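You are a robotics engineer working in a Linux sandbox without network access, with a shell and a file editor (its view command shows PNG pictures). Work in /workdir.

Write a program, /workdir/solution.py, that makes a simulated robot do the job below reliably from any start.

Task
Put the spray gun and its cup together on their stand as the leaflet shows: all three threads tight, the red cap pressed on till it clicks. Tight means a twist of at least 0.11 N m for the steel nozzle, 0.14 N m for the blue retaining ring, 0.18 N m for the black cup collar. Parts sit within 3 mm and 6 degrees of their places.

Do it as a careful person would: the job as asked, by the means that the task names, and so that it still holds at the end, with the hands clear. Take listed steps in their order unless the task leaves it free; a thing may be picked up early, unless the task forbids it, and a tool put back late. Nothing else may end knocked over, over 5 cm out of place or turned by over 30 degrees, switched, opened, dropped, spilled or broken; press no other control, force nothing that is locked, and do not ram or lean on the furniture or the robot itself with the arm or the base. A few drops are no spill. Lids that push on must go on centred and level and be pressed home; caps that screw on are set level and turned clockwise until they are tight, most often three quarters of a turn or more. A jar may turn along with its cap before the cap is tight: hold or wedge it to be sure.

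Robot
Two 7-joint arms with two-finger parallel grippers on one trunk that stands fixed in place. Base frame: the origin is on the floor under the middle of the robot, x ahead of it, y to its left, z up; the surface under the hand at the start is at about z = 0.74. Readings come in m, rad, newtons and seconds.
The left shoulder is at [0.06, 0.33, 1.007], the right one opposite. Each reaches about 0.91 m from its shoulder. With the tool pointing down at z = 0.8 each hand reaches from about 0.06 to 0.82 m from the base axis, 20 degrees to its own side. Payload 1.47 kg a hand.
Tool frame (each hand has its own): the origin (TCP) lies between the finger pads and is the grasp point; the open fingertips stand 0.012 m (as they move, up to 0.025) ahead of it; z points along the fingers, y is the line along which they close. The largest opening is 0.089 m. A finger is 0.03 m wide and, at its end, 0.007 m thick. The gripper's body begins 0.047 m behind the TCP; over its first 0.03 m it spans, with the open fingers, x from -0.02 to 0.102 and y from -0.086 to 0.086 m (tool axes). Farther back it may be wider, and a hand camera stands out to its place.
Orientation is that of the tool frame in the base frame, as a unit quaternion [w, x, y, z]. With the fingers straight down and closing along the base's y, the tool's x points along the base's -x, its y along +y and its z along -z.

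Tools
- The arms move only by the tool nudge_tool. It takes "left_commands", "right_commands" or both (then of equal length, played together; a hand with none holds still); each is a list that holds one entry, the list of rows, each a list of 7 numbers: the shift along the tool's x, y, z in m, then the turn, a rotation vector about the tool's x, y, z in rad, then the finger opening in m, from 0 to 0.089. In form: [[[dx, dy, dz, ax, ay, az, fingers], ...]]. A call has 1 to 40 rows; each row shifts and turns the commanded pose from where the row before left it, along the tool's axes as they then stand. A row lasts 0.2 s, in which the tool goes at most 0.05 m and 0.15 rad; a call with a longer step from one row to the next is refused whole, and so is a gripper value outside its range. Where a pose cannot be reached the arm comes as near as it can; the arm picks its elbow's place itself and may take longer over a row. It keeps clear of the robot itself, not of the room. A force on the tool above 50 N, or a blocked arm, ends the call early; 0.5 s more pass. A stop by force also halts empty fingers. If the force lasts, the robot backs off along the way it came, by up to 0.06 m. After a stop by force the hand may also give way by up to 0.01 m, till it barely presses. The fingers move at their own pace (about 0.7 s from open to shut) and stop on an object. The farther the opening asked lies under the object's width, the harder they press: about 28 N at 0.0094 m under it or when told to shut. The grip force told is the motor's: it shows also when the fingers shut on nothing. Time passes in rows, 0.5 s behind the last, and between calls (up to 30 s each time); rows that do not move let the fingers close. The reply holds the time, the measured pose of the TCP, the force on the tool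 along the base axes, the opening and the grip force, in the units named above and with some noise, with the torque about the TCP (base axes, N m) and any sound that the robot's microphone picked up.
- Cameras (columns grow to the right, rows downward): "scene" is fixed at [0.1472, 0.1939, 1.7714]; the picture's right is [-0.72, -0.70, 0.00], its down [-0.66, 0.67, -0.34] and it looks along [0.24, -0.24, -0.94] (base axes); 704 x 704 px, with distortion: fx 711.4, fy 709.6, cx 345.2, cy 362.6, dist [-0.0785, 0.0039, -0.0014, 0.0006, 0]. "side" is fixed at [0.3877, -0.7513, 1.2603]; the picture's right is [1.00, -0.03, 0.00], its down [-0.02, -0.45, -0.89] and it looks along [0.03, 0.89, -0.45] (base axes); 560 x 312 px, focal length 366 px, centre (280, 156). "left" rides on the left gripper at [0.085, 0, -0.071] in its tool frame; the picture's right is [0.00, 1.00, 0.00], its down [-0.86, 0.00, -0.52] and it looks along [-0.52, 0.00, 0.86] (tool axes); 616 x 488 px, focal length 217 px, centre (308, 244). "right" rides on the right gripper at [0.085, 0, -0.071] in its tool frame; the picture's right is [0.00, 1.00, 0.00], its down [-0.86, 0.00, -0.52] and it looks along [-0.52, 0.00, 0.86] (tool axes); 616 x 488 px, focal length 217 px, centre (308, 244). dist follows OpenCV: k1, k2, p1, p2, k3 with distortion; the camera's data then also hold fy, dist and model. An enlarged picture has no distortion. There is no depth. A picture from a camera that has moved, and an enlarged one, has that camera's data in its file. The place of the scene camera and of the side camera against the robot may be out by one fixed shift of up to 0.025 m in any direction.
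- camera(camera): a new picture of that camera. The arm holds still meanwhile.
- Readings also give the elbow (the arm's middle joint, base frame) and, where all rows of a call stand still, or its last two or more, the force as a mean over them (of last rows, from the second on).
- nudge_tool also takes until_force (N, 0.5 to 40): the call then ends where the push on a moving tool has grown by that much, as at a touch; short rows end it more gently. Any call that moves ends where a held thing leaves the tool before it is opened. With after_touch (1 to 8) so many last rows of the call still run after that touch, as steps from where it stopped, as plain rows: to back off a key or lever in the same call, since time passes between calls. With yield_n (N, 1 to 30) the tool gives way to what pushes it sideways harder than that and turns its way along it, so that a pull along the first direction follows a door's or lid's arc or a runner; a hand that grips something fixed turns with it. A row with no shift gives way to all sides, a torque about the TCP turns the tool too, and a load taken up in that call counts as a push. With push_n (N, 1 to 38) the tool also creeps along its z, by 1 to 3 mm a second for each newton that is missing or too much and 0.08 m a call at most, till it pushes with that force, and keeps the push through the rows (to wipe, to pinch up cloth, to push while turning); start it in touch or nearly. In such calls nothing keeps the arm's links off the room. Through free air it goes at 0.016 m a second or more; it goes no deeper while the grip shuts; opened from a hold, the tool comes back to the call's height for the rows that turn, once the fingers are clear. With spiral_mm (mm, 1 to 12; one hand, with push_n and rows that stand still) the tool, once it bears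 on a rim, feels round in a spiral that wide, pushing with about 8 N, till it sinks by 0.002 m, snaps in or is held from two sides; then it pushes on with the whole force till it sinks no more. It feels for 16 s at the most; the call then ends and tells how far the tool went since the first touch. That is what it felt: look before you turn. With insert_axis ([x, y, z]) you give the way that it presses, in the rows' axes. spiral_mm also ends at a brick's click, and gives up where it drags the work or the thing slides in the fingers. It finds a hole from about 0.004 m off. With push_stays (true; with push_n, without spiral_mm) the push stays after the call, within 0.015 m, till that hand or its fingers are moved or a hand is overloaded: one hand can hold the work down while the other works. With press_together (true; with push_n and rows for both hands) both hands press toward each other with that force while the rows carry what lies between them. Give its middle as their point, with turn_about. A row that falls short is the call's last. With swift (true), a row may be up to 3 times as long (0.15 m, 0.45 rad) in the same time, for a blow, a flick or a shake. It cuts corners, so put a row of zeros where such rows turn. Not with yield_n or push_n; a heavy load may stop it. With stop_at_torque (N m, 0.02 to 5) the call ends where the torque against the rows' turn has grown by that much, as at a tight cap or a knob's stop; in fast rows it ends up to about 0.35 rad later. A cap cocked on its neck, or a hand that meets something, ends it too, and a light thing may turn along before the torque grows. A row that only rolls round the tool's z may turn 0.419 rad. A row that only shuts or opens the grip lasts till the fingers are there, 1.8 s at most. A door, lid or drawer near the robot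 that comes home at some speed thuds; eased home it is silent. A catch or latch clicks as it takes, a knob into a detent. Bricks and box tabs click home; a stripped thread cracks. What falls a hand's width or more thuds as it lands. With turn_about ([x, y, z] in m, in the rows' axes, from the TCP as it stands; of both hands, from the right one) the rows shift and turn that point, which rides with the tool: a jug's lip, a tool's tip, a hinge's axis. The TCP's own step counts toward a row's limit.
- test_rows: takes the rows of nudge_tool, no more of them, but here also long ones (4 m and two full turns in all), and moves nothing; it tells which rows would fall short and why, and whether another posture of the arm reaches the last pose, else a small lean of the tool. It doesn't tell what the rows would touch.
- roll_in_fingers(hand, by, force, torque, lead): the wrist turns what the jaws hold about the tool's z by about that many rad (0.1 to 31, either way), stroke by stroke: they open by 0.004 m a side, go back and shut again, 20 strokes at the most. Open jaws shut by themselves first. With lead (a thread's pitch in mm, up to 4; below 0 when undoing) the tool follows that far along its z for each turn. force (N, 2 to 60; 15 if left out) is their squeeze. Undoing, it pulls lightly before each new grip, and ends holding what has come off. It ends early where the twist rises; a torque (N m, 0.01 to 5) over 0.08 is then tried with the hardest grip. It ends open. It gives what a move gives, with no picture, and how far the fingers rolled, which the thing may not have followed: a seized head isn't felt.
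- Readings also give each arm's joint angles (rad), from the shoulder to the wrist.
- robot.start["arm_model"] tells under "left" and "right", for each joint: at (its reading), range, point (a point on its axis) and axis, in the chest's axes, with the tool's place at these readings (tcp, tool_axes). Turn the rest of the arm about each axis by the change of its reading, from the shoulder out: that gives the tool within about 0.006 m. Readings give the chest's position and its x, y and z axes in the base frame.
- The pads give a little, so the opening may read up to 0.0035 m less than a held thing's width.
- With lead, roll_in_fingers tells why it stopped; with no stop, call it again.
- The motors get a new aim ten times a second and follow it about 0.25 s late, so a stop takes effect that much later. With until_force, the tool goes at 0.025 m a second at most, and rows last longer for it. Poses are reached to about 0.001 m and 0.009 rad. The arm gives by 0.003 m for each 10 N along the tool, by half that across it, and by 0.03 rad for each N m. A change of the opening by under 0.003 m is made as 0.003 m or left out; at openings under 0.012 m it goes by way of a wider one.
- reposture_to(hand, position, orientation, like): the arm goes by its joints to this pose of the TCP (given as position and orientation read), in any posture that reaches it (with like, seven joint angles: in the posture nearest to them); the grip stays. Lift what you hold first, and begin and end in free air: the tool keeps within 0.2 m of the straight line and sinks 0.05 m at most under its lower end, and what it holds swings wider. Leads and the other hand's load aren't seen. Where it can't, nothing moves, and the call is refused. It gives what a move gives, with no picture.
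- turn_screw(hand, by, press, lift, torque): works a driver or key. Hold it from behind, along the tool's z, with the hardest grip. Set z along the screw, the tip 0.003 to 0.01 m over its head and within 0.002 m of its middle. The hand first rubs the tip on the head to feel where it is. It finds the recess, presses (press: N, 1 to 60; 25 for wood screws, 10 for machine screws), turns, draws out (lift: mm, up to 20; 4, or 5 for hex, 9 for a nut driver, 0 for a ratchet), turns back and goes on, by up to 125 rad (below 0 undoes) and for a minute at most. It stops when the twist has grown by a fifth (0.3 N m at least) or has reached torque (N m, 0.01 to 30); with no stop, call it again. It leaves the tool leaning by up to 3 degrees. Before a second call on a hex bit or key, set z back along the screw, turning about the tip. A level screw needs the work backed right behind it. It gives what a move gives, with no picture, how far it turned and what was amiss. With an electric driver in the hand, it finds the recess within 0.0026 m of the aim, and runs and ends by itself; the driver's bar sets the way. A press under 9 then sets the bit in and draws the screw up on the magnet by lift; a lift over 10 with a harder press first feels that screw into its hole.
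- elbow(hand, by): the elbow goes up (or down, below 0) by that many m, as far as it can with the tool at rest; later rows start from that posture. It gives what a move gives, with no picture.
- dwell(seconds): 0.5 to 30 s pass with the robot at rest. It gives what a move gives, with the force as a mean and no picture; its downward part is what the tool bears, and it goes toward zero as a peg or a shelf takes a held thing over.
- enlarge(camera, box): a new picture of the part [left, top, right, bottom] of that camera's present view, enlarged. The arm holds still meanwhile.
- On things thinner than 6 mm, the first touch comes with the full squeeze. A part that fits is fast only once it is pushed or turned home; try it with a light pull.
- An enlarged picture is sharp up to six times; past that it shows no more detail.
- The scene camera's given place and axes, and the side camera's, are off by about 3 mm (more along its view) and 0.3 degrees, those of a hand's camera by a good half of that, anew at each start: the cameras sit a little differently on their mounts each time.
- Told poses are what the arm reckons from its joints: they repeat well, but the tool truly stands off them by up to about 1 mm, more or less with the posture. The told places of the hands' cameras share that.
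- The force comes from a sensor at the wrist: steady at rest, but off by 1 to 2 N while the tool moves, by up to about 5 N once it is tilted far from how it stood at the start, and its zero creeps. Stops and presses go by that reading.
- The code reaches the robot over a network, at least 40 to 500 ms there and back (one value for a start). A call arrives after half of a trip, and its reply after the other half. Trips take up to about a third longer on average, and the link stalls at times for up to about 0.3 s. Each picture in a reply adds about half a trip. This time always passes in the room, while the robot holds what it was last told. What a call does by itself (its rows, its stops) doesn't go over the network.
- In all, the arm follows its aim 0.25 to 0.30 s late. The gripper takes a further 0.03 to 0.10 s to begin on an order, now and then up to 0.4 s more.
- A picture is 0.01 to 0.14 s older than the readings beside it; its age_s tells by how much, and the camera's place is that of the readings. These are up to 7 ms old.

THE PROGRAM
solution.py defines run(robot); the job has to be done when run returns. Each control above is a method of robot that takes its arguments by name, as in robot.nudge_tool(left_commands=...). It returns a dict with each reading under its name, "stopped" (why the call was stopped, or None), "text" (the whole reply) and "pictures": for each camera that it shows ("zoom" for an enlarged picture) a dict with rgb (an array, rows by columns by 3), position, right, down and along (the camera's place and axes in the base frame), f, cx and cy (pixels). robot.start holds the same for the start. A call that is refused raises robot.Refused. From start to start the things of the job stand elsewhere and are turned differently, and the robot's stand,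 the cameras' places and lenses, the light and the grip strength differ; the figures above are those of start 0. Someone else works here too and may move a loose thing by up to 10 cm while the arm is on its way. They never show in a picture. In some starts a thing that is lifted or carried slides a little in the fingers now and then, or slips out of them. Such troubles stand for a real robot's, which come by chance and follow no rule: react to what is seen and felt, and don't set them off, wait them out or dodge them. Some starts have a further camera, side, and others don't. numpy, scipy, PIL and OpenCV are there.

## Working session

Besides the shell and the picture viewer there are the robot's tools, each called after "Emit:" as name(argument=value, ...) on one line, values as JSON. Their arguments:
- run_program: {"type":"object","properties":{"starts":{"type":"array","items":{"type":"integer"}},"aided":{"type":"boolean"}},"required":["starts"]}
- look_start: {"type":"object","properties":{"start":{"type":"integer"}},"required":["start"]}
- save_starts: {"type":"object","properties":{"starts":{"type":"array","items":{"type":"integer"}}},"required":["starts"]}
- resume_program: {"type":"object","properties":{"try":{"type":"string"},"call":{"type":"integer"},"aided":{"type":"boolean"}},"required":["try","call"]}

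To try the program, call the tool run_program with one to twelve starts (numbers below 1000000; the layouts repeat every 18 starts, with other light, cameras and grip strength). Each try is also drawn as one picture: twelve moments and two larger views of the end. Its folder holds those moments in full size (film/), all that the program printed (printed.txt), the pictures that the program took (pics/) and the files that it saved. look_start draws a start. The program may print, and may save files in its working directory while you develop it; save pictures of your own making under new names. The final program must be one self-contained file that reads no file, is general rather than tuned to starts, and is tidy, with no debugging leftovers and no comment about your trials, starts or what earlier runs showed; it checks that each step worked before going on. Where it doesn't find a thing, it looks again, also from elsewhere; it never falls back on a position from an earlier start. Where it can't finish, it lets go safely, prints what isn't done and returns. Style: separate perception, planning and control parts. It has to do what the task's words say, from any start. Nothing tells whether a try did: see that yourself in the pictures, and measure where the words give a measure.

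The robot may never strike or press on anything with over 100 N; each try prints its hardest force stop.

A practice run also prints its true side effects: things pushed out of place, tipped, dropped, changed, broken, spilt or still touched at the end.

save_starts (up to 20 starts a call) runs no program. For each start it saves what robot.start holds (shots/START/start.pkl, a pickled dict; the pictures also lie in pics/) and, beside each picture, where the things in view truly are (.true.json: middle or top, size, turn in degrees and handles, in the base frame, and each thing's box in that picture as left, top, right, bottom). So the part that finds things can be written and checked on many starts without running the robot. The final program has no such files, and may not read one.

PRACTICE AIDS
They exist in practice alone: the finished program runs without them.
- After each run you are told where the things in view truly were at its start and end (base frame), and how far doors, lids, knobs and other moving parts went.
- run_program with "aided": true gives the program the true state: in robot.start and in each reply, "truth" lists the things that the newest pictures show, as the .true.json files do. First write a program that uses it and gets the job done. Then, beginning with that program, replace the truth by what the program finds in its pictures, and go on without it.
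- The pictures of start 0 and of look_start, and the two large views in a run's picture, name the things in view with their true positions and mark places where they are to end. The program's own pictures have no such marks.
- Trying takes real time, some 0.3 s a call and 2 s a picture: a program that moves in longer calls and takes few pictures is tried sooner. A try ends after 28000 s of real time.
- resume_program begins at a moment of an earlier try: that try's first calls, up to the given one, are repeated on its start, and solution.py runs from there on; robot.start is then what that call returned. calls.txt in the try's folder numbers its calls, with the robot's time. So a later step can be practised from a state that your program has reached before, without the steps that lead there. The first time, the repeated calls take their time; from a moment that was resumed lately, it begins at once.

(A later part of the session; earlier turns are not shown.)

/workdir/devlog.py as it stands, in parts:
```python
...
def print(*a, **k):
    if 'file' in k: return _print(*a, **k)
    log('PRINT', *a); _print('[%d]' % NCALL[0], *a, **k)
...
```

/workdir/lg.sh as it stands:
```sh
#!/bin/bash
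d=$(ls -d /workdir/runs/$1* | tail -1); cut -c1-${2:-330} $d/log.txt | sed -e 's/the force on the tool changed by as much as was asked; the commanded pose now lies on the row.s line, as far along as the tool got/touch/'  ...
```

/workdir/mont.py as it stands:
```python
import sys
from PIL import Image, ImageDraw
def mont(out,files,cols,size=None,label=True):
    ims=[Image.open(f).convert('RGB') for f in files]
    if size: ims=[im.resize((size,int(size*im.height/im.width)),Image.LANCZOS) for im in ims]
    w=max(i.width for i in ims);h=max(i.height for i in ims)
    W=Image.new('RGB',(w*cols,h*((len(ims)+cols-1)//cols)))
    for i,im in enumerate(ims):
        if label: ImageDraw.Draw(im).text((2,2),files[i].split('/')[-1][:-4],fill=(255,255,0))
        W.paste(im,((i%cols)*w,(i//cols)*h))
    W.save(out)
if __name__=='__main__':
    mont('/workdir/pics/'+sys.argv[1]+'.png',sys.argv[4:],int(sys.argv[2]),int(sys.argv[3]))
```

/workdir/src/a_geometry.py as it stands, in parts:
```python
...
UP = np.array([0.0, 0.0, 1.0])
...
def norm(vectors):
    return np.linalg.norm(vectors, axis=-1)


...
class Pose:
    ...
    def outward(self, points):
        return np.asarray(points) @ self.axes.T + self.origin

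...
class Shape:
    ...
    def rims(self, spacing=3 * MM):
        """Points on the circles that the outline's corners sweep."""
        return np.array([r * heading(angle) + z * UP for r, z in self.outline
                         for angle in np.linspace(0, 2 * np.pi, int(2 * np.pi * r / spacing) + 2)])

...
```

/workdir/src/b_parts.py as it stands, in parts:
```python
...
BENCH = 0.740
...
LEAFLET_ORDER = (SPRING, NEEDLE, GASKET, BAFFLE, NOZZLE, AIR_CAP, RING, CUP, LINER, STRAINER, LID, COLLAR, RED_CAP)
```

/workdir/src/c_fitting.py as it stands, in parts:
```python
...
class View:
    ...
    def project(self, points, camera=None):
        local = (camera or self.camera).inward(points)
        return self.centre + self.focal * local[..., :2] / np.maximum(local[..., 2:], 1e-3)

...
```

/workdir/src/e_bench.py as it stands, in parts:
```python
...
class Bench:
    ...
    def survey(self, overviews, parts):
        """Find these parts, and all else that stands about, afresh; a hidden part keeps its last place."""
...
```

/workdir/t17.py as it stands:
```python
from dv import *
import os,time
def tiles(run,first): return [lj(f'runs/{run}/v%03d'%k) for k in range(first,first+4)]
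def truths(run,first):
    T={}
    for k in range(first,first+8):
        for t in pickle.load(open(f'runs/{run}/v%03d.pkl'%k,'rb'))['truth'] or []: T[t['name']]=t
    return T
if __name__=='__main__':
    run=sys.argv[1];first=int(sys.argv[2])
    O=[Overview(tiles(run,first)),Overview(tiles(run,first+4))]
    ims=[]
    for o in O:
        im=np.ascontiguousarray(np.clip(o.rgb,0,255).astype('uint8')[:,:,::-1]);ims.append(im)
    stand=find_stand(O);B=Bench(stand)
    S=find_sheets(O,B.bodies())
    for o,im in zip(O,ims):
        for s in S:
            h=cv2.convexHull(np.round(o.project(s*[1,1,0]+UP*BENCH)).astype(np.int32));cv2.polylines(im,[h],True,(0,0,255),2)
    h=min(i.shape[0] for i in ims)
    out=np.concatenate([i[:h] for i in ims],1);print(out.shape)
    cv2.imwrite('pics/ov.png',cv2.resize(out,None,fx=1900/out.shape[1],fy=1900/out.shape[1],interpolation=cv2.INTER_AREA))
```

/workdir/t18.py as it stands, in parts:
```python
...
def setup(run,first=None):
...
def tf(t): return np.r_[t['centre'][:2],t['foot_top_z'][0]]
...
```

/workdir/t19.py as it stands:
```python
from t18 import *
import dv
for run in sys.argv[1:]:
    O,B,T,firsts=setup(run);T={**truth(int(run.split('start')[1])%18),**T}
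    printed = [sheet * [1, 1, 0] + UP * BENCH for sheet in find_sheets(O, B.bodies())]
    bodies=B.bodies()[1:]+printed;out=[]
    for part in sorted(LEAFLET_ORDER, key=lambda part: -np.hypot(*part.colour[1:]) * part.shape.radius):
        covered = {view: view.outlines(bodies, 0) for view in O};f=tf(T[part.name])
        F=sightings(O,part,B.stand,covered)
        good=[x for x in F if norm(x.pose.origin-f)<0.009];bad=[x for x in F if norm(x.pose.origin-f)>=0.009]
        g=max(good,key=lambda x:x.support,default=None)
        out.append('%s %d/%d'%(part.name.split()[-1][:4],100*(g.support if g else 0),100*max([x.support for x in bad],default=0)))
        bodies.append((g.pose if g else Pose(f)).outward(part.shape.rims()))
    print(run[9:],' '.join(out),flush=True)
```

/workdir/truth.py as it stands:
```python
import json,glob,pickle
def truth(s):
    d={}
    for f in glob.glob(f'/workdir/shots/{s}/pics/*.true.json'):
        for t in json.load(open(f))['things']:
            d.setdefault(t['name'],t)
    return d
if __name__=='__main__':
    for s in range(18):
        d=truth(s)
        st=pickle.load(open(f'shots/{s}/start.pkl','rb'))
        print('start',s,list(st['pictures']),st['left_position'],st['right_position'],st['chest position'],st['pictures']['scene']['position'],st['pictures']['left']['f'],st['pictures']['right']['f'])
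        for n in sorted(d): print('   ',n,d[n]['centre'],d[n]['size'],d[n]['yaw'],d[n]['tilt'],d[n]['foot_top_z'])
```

```bash
cd /workdir && ./lg.sh 027_start124 200 | sed -n '/state cup_collar/,$p'; echo; ./lg.sh 027_start112 200 | sed -n '/state air_cap/,/state outer_cup/p'; ./lg.sh 027_start117 200 | sed -n '/state air_cap/,/state outer_cup/p'
```

```text
[310] state cup_collar
[310] plan black cup collar [715.4, 33.4, 740.0] left roll 5.2 lean 7 aside 0 room 15 t 664.1
[313]   measure black cup collar v313 ([715.4, 33.4, 740.0], 'shift', [-0.0, -0.0, 0.0], 0.55) true ([-0.4, -0.4, 0.0], 0)
[315]   measure black cup collar v315 ([716.0, 34.0, 740.0], 'shift', [0.6, 0.6, 0.0], 0.5) true ([-1.0, -1.0, 0.0], 0)
[323] plan black cup collar [424.4, 233.6, 740.0] left roll 5.2 lean 0 aside 0 room 42 t 682.0
[327] plan black cup collar [424.6, 232.7, 740.0] left roll 5.2 lean 0 aside 0 room 41 t 691.9
[330]   measure black cup collar v330 ([423.4, 232.0, 740.0], 'shift', [-1.2, -0.6, 0.0], 0.71) true ([-0.4, -0.0, 0.0], 0)
[332]   measure black cup collar v332 ([423.4, 232.3, 740.0], 'shift', [0.0, 0.3, 0.0], 0.52) true ([-0.4, -0.3, 0.0], 0)
[338]     left | stopped in row 14 (left hand): the held thing left the tool; the commanded pose is now the measured one | F [-0.8, 0.4, 0.6]
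[338] PRINT Trying again: the left arm was stopped: stopped in row 14 (left hand): the held thing left the tool; the commanded pose is now the measured one.
[349] survey: missing [] sheets 3 clutter 7423 block True
[349] plan black cup collar [486.3, 219.9, 740.0] left roll 5.9 lean 0 aside 0 room 20 t 719.3
[352]   measure black cup collar v352 ([486.7, 221.3, 740.0], 'shift', [0.4, 1.3, 0.0], 0.67) true ([-0.7, -0.3, 0.0], 180)
[354]   measure black cup collar v354 None true ([-0.7, -0.3, 0.0], 180)
[354] PRINT Trying again: the black cup collar is not where it was.
[365] survey: missing [] sheets 3 clutter 5462 block True
[365] plan black cup collar [483.8, 221.7, 740.0] left roll 5.9 lean 0 aside 0 room 22 t 739.3
[368]   measure black cup collar v368 ([486.7, 221.2, 740.0], 'shift', [2.8, -0.5, 0.0], 0.65) true ([-0.7, -0.2, 0.0], 180)
[370]   measure black cup collar v370 None true ([-0.7, -0.2, 0.0], 180)
[370] PRINT Trying again: the black cup collar is not where it was.
[381] survey: missing [] sheets 3 clutter 6959 block True
[381] plan black cup collar [484.3, 220.9, 740.0] left roll 5.9 lean 0 aside 0 room 21 t 758.3
[384]   measure black cup collar v384 ([486.9, 221.1, 740.0], 'shift', [2.6, 0.2, 0.0], 0.64) true ([-0.9, -0.1, 0.0], 180)
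[386]   measure black cup collar v386 ([486.6, 221.0, 740.0], 'shift', [-0.3, -0.1, 0.0], 0.44) true ([-0.6, -0.0, 0.0], 180)
[393]   in hand black cup collar v393 w 0.0597 slide 0.0 match 0.90 true ([-0.0, -0.1, 0.6], 180)
[396]   in hand black cup collar v396 w 0.0597 slide -0.2 match 0.85 true ([0.4, 0.1, 0.7], 180)
[397]     left | the left tool went since the first touch: [0.0024, 0.0011, -0.0002] | F [-3.4, 1.5, 7.7]
[399]   in hand black cup collar v399 w 0.0597 slide -0.2 match 0.79 true ([0.1, 0.2, 0.3], 179)
[400]     left | the left tool went since the first touch: [-0.0009, -0.001, -0.0003] | F [0.6, 1.5, 5.0]
[402]   in hand black cup collar v402 w 0.0597 slide -0.5 match 0.81 true ([0.6, -0.2, -0.1], 180)
[403]     left | the left tool went since the first touch: [-0.0021, -0.0007, -0.0001] | F [1.1, 1.4, 4.9]
[403]   lowered [-1.0, -2.6, 70.0] F [1.1 1.4 4.9]
[403] PRINT Trying again: the black cup collar does not go on.
[403] plan black cup collar [424.4, 233.6, 740.0] left roll 0.6 lean 0 aside 0 room 76 t 849.4
[420] survey: missing [] sheets 4 clutter 7516 block True
[420] plan black cup collar [425.0, 234.4, 740.0] left roll 0.4 lean 0 aside 0 room 69 t 869.1
[424]   measure black cup collar v424 ([425.5, 233.1, 740.0], 'shift', [0.5, -1.2, 0.0], 0.57) true ([-0.5, 0.9, 3.0], 180)
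[426]   measure black cup collar v426 ([425.9, 232.7, 740.0], 'shift', [0.4, -0.4, 0.0], 0.47) true ([-0.9, 1.3, 3.0], 180)
[433]   in hand black cup collar v433 w 0.0588 slide 0.0 match 0.45 true ([1.8, -0.0, -3.0], 180)
[438]   in hand black cup collar v438 w 0.0588 slide -0.2 match 0.52 true ([1.7, 0.3, -2.9], 179)
[439]     left | the left tool went since the first touch: [-0.0054, 0.0016, -0.0004] | F [-0.8, -1.1, 6.7]
[441]   in hand black cup collar v441 w 0.0588 slide -0.5 match 0.51 true ([1.1, 0.1, -3.5], 180)
[441]   lowered [-4.8, 2.2, 64.5] F [ 0.2 -0.1  1.2]
[456]   fitted black cup collar v456 rise 13.0 support 0.27 true ([-5.3, 2.1, 10.3], 180, 46.0)
[459]   fitted black cup collar v459 rise 3.0 support 0.24 true ([-5.3, 2.1, 10.3], 180, 46.0)
[461]   fitted black cup collar v461 rise 14.5 support 0.35 true ([-5.3, 2.1, 10.3], 180, 46.0)
[463]   fitted black cup collar v463 rise 14.5 support 0.26 true ([-5.3, 2.1, 10.3], 180, 46.0)
[463] PRINT Giving up: the black cup collar does not sit in its place.
[464] PRINT Not done: fit the black cup collar, fit the red spout cap.

[163] state air_cap
[163] plan brass air cap [422.4, -246.5, 740.0] right roll 5.0 lean 0 aside 0 room 60 t 335.8
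[167]   measure brass air cap v167 ([423.2, -246.6, 740.0], 'shift', [0.9, -0.1, 0.0], 0.8) true ([0.8, 0.6, 0.0], 0)
[169]   measure brass air cap v169 ([423.8, -246.6, 740.0], 'shift', [0.5, 0.0, 0.0], 0.76) true ([0.2, 0.6, 0.0], 0)
[179]   in hand brass air cap v179 w 0.0272 slide -0.5 match 0.78 true ([-0.6, -0.2, -0.3], 0)
[185]   in hand brass air cap v185 w 0.0272 slide -0.8 match 0.75 true ([-0.7, -0.3, 0.7], 1)
[186]     right | the right tool went since the first touch: [-0.0012, -0.0018, -0.0029] | F [0.0, 0.7, 5.1]
[187]   lowered [-0.6, -1.5, -9.2] F [2.2 2.6 4.7]
[191]   fitted brass air cap v191 rise 1.0 support 0.76 true ([0.8, -0.1, 0.0], 0, 80.0) 85
[191] state retaining_ring
[191] plan blue retaining ring [515.9, -176.0, 740.0] right roll 2.7 lean 0 aside 0 room 23 t 393.0
[194]   measure blue retaining ring v194 ([515.6, -175.3, 740.0], 'shift', [-0.3, 0.8, 0.0], 0.61) true ([0.4, -0.7, 0.0], 0)
[196]   measure blue retaining ring v196 ([515.3, -175.6, 740.0], 'shift', [-0.3, -0.3, 0.0], 0.61) true ([0.7, -0.4, 0.0], 0)
[207]   in hand blue retaining ring v207 w 0.0425 slide 0.0 match 0.84 true ([0.5, -0.1, -0.6], 0)
[212]   lowered [0.4, -0.2, -19.9] F [1.8 1.3 2.8]
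[213]     roll_in_fingers right | fingers rolled: 18.117 strokes: 8 stopped: the twist at the wrist rose to the torque asked for | F [0.5, 0.3, -0.1]
[214]     roll_in_fingers right | fingers rolled: 0.017 strokes: 2 stopped: the twist at the wrist rose to the torque asked for | F [0.4, -0.1, 0.0]
[215]     roll_in_fingers right | fingers rolled: 0.017 strokes: 2 stopped: the twist at the wrist rose to the torque asked for | F [0.5, 0.2, 0.2]
[218]   fitted blue retaining ring v218 rise 0.0 support 0.65 true ([0.8, -0.1, 0.0], 0, 81.0) 80.0
[218] state outer_cup
[149] state air_cap
[149] plan brass air cap [377.4, -100.5, 740.0] right roll 3.8 lean 0 aside 0 room 23 t 326.0
[152]   measure brass air cap v152 ([377.5, -101.3, 740.0], 'shift', [0.1, -0.8, 0.0], 0.81) true ([-0.5, -0.7, 0.0], 0)
[154]   measure brass air cap v154 ([378.5, -101.8, 740.0], 'shift', [1.0, -0.5, 0.0], 0.73) true ([-1.5, -0.2, 0.0], 0)
[160]   in hand brass air cap v160 w 0.0266 slide 0.0 match 0.94 true ([-0.2, 0.4, 0.2], 0)
[163]   in hand brass air cap v163 w 0.0266 slide 0.0 match 1.01 true ([-0.1, -0.1, -0.2], 0)
[164]     right | the right tool went since the first touch: [0.0006, 0.0002, -0.0041] stopped in row 3 (right hand): it sank and bears again, or is held from two sides; the commanded pose 
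[165]   lowered [1.0, 0.1, -6.7] F [-0.3 -0.3  3.1]
[168]   fitted brass air cap v168 rise -0.5 support 0.72 true ([0.2, 0.2, 0.0], 0, -95.0) 83
[168] state retaining_ring
[168] plan blue retaining ring [529.2, -307.2, 740.0] right roll 3.6 lean 0 aside 0 room 32 t 363.9
[171]   measure blue retaining ring v171 ([529.6, -306.1, 740.0], 'shift', [0.5, 1.1, 0.0], 0.74) true ([-0.6, -0.9, 0.0], 0)
[173]   measure blue retaining ring v173 ([530.0, -307.0, 740.0], 'shift', [0.4, -0.9, 0.0], 0.83) true ([-1.0, -0.0, 0.0], 0)
[183]   in hand blue retaining ring v183 w 0.0428 slide 0.0 match 0.73 true ([-0.6, -0.4, -0.0], 0)
[189]   in hand blue retaining ring v189 w 0.0428 slide 1.0 match 0.46 true ([-0.1, 0.4, 1.2], 0)
[189]   lowered [0.3, -0.5, -19.8] F [1.3 0.  0. ]
[190]     roll_in_fingers right | fingers rolled: 17.977 strokes: 7 | F [0.6, 0.7, -0.1]
[191]     roll_in_fingers right | fingers rolled: 0.716 strokes: 2 stopped: the twist at the wrist rose to the torque asked for | F [0.2, 1.3, 0.1]
[192]     roll_in_fingers right | fingers rolled: 0.017 strokes: 2 stopped: the twist at the wrist rose to the torque asked for | F [0.8, 0.7, -0.1]
[193]     roll_in_fingers right | fingers rolled: 0.017 strokes: 2 stopped: the twist at the wrist rose to the torque asked for | F [0.6, 0.5, -0.1]
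[196]   fitted blue retaining ring v196 rise 0.5 support 0.78 true ([0.2, -0.8, 0.0], 0, -113.0) -95.0
[196] state outer_cup
```

```bash
cd /workdir && grep -H -A2 DROP runs/026_*/log.txt | grep -v "^--" | sed -e 's/runs.026_start//' -e 's/.log.txt.//' | awk '/DROP/{ if ($0 !~ /.tilt., [0-8],/) {print; keep=1} else keep=0; next} keep && /look/ {print}' | cut -c1-150 | paste -sd' ' | sed -e 's/ \(10[0-9]\[[0-9]*\] DROP\)/\n\1/g' -e 's/10[0-9]\[[0-9]*\] *look//g' -e 's/from \[[^]]*\] ->//' | sort -k3,4; python3 - <<'EOF'
import pickle
for t in pickle.load(open('/workdir/runs/026_start103/v071.pkl','rb'))['truth']: print(t)
EOF
```

```text
101[136] DROP black baffle ring from [564.6, -53.0, 931.6] -> ([523.0, -157.0, 744.0], 'tilt', 180, 'foot', 0.74, 'went 112')  v138  v140
103[120] DROP black baffle ring from [701.5, -191.5, 851.7] -> ([705.0, -225.0, 744.0], 'tilt', 180, 'foot', 0.74, 'went 33')  v122  v124
101[193] DROP blue retaining ring from [529.5, -51.9, 932.3] -> ([522.0, -52.0, 759.0], 'tilt', 20, 'foot', 0.737, 'went 7')  v195  v197
103[187] DROP blue retaining ring from [520.3, -52.5, 933.2] -> ([428.0, -38.0, 762.0], 'tilt', 90, 'foot', 0.74, 'went 93')  v189  v192
104[180] DROP blue retaining ring from [507.5, -2.9, 932.4] -> ([-891.0, -922.0, 22.0], 'tilt', 90, 'foot', -0.007, 'went 1673')
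107[167] DROP blue retaining ring from [539.0, -144.1, 932.9] -> ([680.0, -61.0, 761.0], 'tilt', 90, 'foot', 0.736, 'went 163')  v169  v171
102[171] DROP brass air cap from [431.5, -78.4, 931.4] -> ([444.0, -34.0, 754.0], 'tilt', 95, 'foot', 0.734, 'went 46')  v174  v177
104[159] DROP brass air cap from [524.1, -91.6, 931.9] -> ([624.0, -118.0, 754.0], 'tilt', 95, 'foot', 0.736, 'went 103')  v161  v163
108[242] DROP green strainer from [450.2, 184.0, 931.5] -> ([450.0, 173.0, 752.0], 'tilt', 144, 'foot', 0.728, 'went 11')  v245  v248
107[187] DROP grey outer cup from [592.1, 9.1, 932.3] -> ([640.0, -472.0, 766.0], 'tilt', 90, 'foot', 0.732, 'went 483')  v189  v191
108[200] DROP grey outer cup from [341.3, 193.4, 865.6] -> ([334.0, 98.0, 766.0], 'tilt', 90, 'foot', 0.73, 'went 95')  v203  v206
101[71] DROP needle spring  ([587.0, 161.0, 753.0], 'tilt', 90, 'foot', 0.746, 'went 91')  v074  v077
102[68] DROP needle spring from [475.9, -85.7, 932.8] -> ([412.0, -86.0, 745.0], 'tilt', 90, 'foot', 0.738, 'went 63')  v070  v072
103[69] DROP needle spring from [395.5, -211.9, 868.3] -> ([416.0, -141.0, 745.0], 'tilt', 90, 'foot', 0.738, 'went 73')  v071  v073
104[66] DROP needle spring from [641.4, 80.0, 806.9] -> ([645.0, 87.0, 745.0], 'tilt', 90, 'foot', 0.74, 'went 7')  v068  v070
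105[63] DROP needle spring from [494.6, 367.0, 796.2] -> ([510.0, 373.0, 745.0], 'tilt', 90, 'foot', 0.739, 'went 16')  v066  v069
106[58] DROP needle spring from [505.2, 6.6, 933.0] -> ([502.0, -10.0, 745.0], 'tilt', 90, 'foot', 0.739, 'went 16')  v060  v062
107[57] DROP needle spring from [483.1, -28.5, 931.6] -> ([429.0, -21.0, 745.0], 'tilt', 90, 'foot', 0.74, 'went 54')  v059  v061
108[58] DROP needle spring from [453.0, 63.7, 931.1] -> ([456.0, 42.0, 745.0], 'tilt', 90, 'foot', 0.739, 'went 21')  v060  v062
102[90] DROP paint needle from [425.4, -7.5, 932.3] -> ([466.0, 3.0, 748.0], 'tilt', 83, 'foot', 0.74, 'went 41')  v092  v094
105[87] DROP paint needle from [460.5, 126.8, 877.9] -> ([461.0, 144.0, 760.0], 'tilt', 90, 'foot', 0.754, 'went 17')  v089  v091
106[81] DROP paint needle from [495.5, 59.3, 931.8] -> ([503.0, 98.0, 745.0], 'tilt', 90, 'foot', 0.74, 'went 39')  v083  v085
108[81] DROP paint needle from [392.9, -5.6, 857.6] -> ([312.0, 30.0, 745.0], 'tilt', 90, 'foot', 0.739, 'went 88')  v083  v086
101[309] DROP red spout cap from [488.1, 122.5, 933.2] -> ([94.0, 22.0, 148.0], 'tilt', 180, 'foot', 0.14, 'went 406')
106[296] DROP red spout cap from [653.0, -26.1, 828.2] -> ([625.0, 30.0, 748.0], 'tilt', 180, 'foot', 0.74, 'went 62')  v299  v302
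107[289] DROP red spout cap from [369.3, -244.2, 890.3] -> ([362.0, -230.0, 748.0], 'tilt', 180, 'foot', 0.74, 'went 15')  v292  v295
101[157] DROP steel nozzle from [657.6, -79.2, 873.0] -> ([664.0, -53.0, 749.0], 'tilt', 118, 'foot', 0.731, 'went 27')  v159  v161
102[150] DROP steel nozzle from [587.5, -78.1, 931.8] -> ([635.0, -100.0, 751.0], 'tilt', 90, 'foot', 0.738, 'went 52')  v152  v154
101[112] DROP white gasket from [489.2, -65.1, 932.4] -> ([490.0, -66.0, 754.0], 'tilt', 24, 'foot', 0.746, 'went 1')  v114  v116
106[101] DROP white gasket from [484.4, 20.4, 931.5] -> ([482.0, 26.0, 751.0], 'tilt', 44, 'foot', 0.737, 'went 6')  v103  v105
108[106] DROP white gasket from [383.2, -46.5, 931.8] -> ([387.0, -40.0, 753.0], 'tilt', 21, 'foot', 0.746, 'went 7')  v108  v110
105[268] DROP yellow cup lid from [591.2, 16.2, 930.0] -> ([829.0, -175.0, 757.0], 'tilt', 126, 'foot', 0.721, 'went 305')  v270  v272
{'name': 'needle spring', 'centre': [0.416, -0.141, 0.745], 'size': [0.009, 0.009, 0.024], 'yaw': 165.0, 'tilt': 90, 'foot_top_z': [0.738, 0.751]}
{'name': 'paint needle', 'centre': [0.485, 0.004, 0.775], 'size': [0.009, 0.009, 0.059], 'yaw': -92.0, 'tilt': 0, 'foot_top_z': [0.746, 0.805]}
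{'name': 'white gasket', 'centre': [0.483, -0.051, 0.757], 'size': [0.03, 0.03, 0.003], 'yaw': -92.0, 'tilt': 0, 'foot_top_z': [0.756, 0.759]}
{'name': 'black baffle ring', 'centre': [0.701, -0.193, 0.744], 'size': [0.03, 0.03, 0.009], 'yaw': 62.0, 'tilt': 0, 'foot_top_z': [0.74, 0.749]}
{'name': 'brass air cap', 'centre': [0.568, -0.163, 0.758], 'size': [0.031, 0.031, 0.037], 'yaw': 18.0, 'tilt': 0, 'foot_top_z': [0.74, 0.777]}
{'name': 'grey outer cup', 'centre': [0.669, 0.078, 0.772], 'size': [0.052, 0.052, 0.064], 'yaw': 55.0, 'tilt': 0, 'foot_top_z': [0.74, 0.804]}
{'name': 'white cup liner', 'centre': [0.68, -0.01, 0.769], 'size': [0.051, 0.051, 0.058], 'yaw': -56.0, 'tilt': 0, 'foot_top_z': [0.74, 0.798]}
{'name': 'green strainer', 'centre': [0.684, 0.243, 0.751], 'size': [0.051, 0.051, 0.022], 'yaw': 108.0, 'tilt': 0, 'foot_top_z': [0.74, 0.762]}
{'name': 'yellow cup lid', 'centre': [0.397, 0.151, 0.758], 'size': [0.051, 0.051, 0.036], 'yaw': -50.0, 'tilt': 0, 'foot_top_z': [0.74, 0.776]}
{'name': 'steel nozzle', 'centre': [0.494, 0.154, 0.752], 'size': [0.021, 0.021, 0.024], 'yaw': -83.0, 'tilt': 0, 'foot_top_z': [0.74, 0.764]}
{'name': 'blue retaining ring', 'centre': [0.45, -0.135, 0.753], 'size': [0.043, 0.043, 0.026], 'yaw': -152.0, 'tilt': 0, 'foot_top_z': [0.74, 0.766]}
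{'name': 'black cup collar', 'centre': [0.601, 0.318, 0.748], 'size': [0.06, 0.06, 0.016], 'yaw': -169.0, 'tilt': 0, 'foot_top_z': [0.74, 0.756]}
{'name': 'red spout cap', 'centre': [0.463, -0.277, 0.748], 'size': [0.022, 0.022, 0.017], 'yaw': 115.0, 'tilt': 0, 'foot_top_z': [0.74, 0.757]}
{'name': 'parts block', 'centre': [0.485, -0.001, 0.748], 'size': [0.15, 0.04, 0.016], 'yaw': -92.0, 'tilt': 0, 'foot_top_z': [0.74, 0.756]}
{'name': 'white mailer right front ear', 'centre': [0.408, 0.533, 0.741], 'handles': [[0.412, 0.515, 0.741]], 'moves': 'turns', 'axis': [-1.0, 0.0, 0.0], 'pivot': [0.406, 0.557, 0.741], 'now': -0.0, 'shut_open': [90.0, 0.0]}
{'name': 'white mailer right inner wall', 'centre': [0.487, 0.469, 0.741], 'handles': [[0.487, 0.45, 0.741]], 'moves': 'turns', 'axis': [-1.0, 0.0, 0.0], 'pivot': [0.487, 0.496, 0.741], 'now': 0.0, 'shut_open': [90.0, 0.0]}
```

```bash
cd /workdir && R=runs/026_start; python3 mont.py tip1 8 240 ${R}101/v{138,140,195,197,074,077,159,161,114,116}.jpg ${R}103/v{122,124,189,192,071,073}.jpg ${R}107/v{169,171,189,191,292,295}.jpg ${R}102/v{174,177,092,094,152,154}.jpg ${R}108/v{245,248,203,206,083,086,108,110}.jpg ${R}105/v{089,091,270,272}.jpg ${R}106/v{103,105,083,085,299,302}.jpg ${R}104/v{161,163}.jpg; python3 -c "
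from PIL import Image;print(Image.open('/workdir/pics/tip1.png').size)"
```

```text
(1920, 1140)
```

View /workdir/pics/tip1.png

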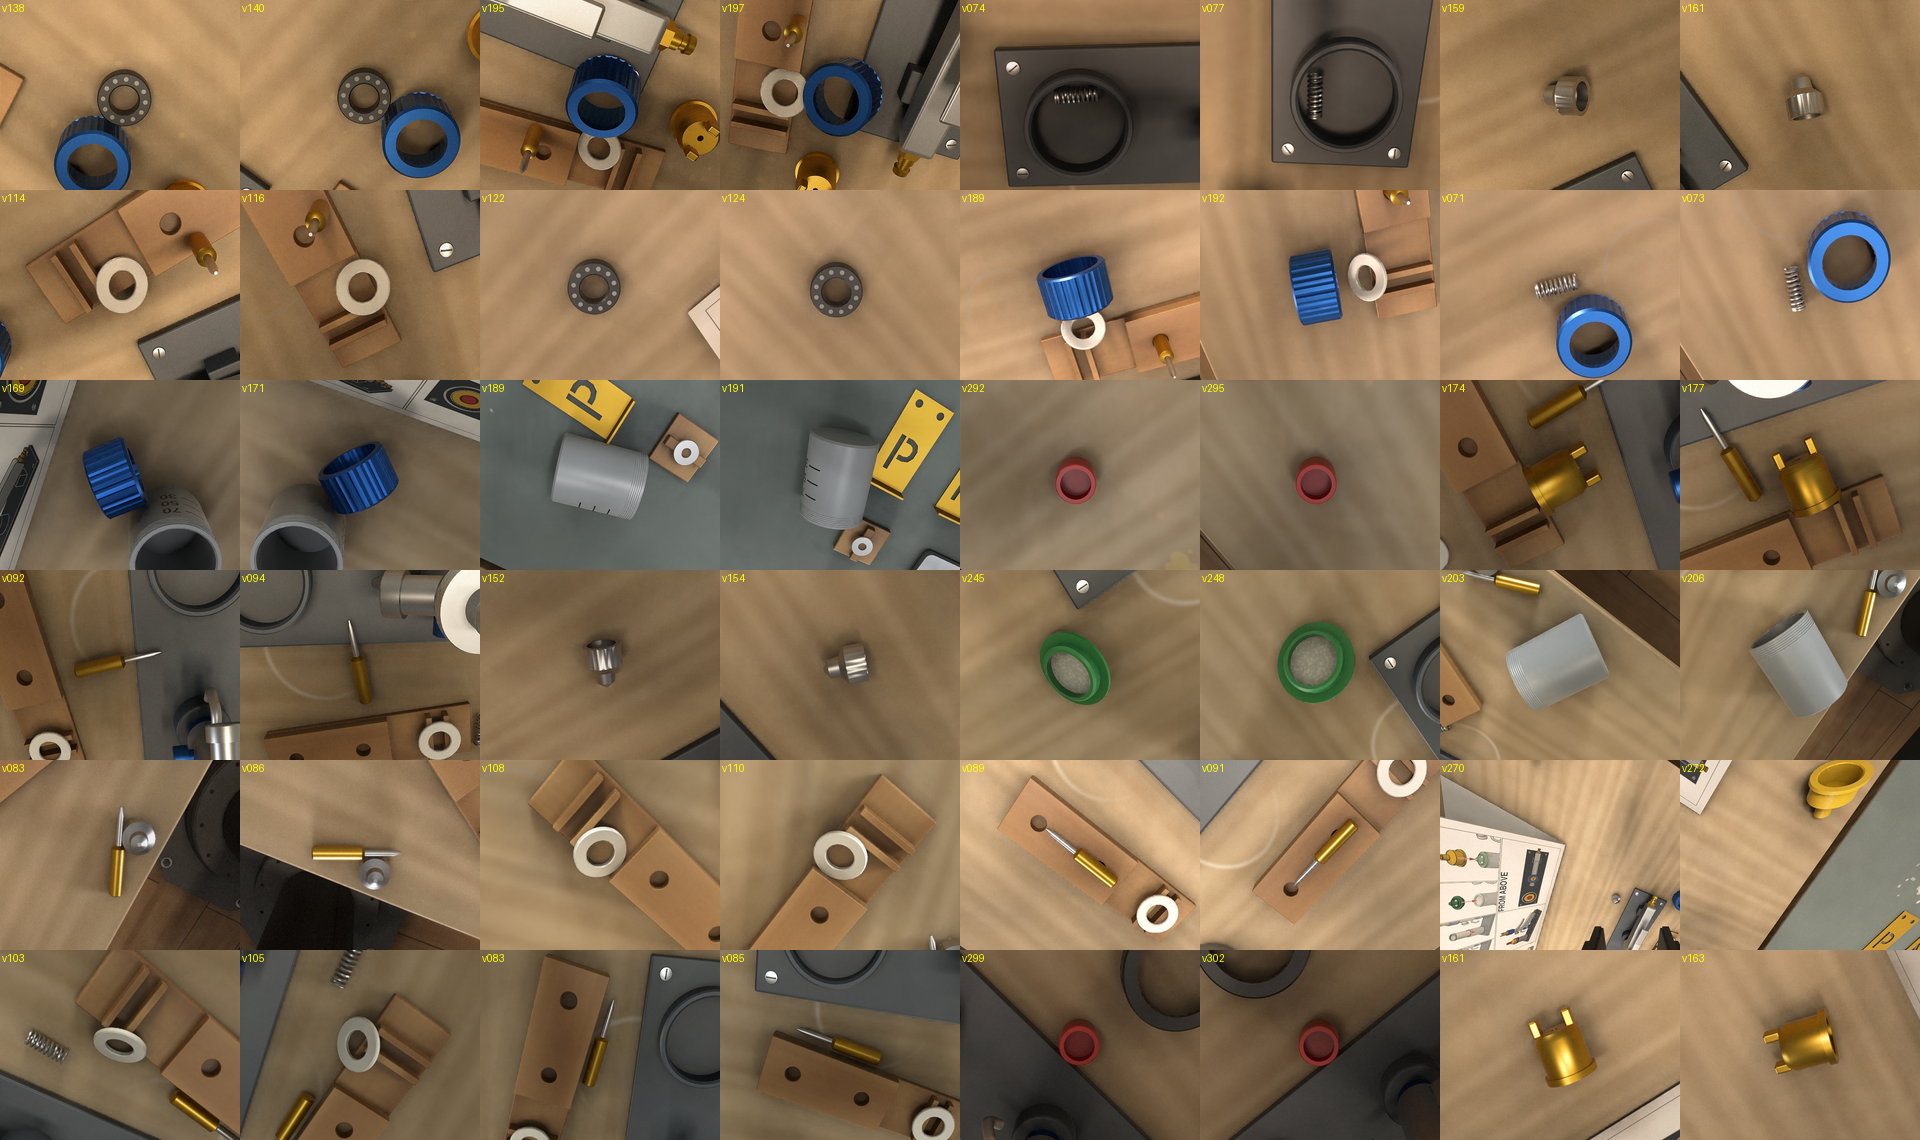

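```bash
cd /workdir
cat > t20.py <<'EOF'
from t18 import *
run=sys.argv[1];ims=[]
for k in map(int,sys.argv[2:]):
    O,B,T,firsts=setup(run,k);B.survey(O,LEAFLET_ORDER);print(firsts,{p.name:np.round(1000*(B.loose[p].origin-tf(T[p.name]))) for p in B.loose if p.name in T and norm(B.loose[p].origin-tf(T[p.name]))>0.006})
    row=[]
    for o in O:
        im=np.ascontiguousarray(np.clip(o.rgb,0,255).astype('uint8')[:,:,::-1])
        for s in B.sheets:
            h=cv2.convexHull(np.round(o.project(s*[1,1,0]+UP*BENCH)).astype(np.int32));cv2.polylines(im,[h],True,(0,0,255),2)
        for p in o.project(B.clutter)[::3]: cv2.circle(im,(int(p[0]),int(p[1])),1,(255,0,255),-1)
        for part,pose in B.loose.items():
            h=cv2.convexHull(np.round(o.project(pose.outward(part.shape.rims()))).astype(np.int32));cv2.polylines(im,[h],True,(0,255,0),1)
        row.append(cv2.resize(im,(950,712),interpolation=cv2.INTER_AREA))
    ims.append(np.concatenate(row,1))
cv2.imwrite('pics/ov.png',np.concatenate(ims))
EOF
python3 t20.py 027_start122 0 2; python3 t19.py 027_start122
```

```text
[5, 49, 61, 72, 82] {'needle spring': array([-155.,  165.,    0.])}
[5, 49, 61, 72, 82] {'paint needle': array([-2.,  7.,  0.])}
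122 ring 0/0 lid 78/0 cap 0/0 stra 79/0 cap 104/0 cup 106/0 coll 88/0 line 104/0 gask 99/0 need 81/0 ring 0/0 nozz 0/0 spri 0/64
```

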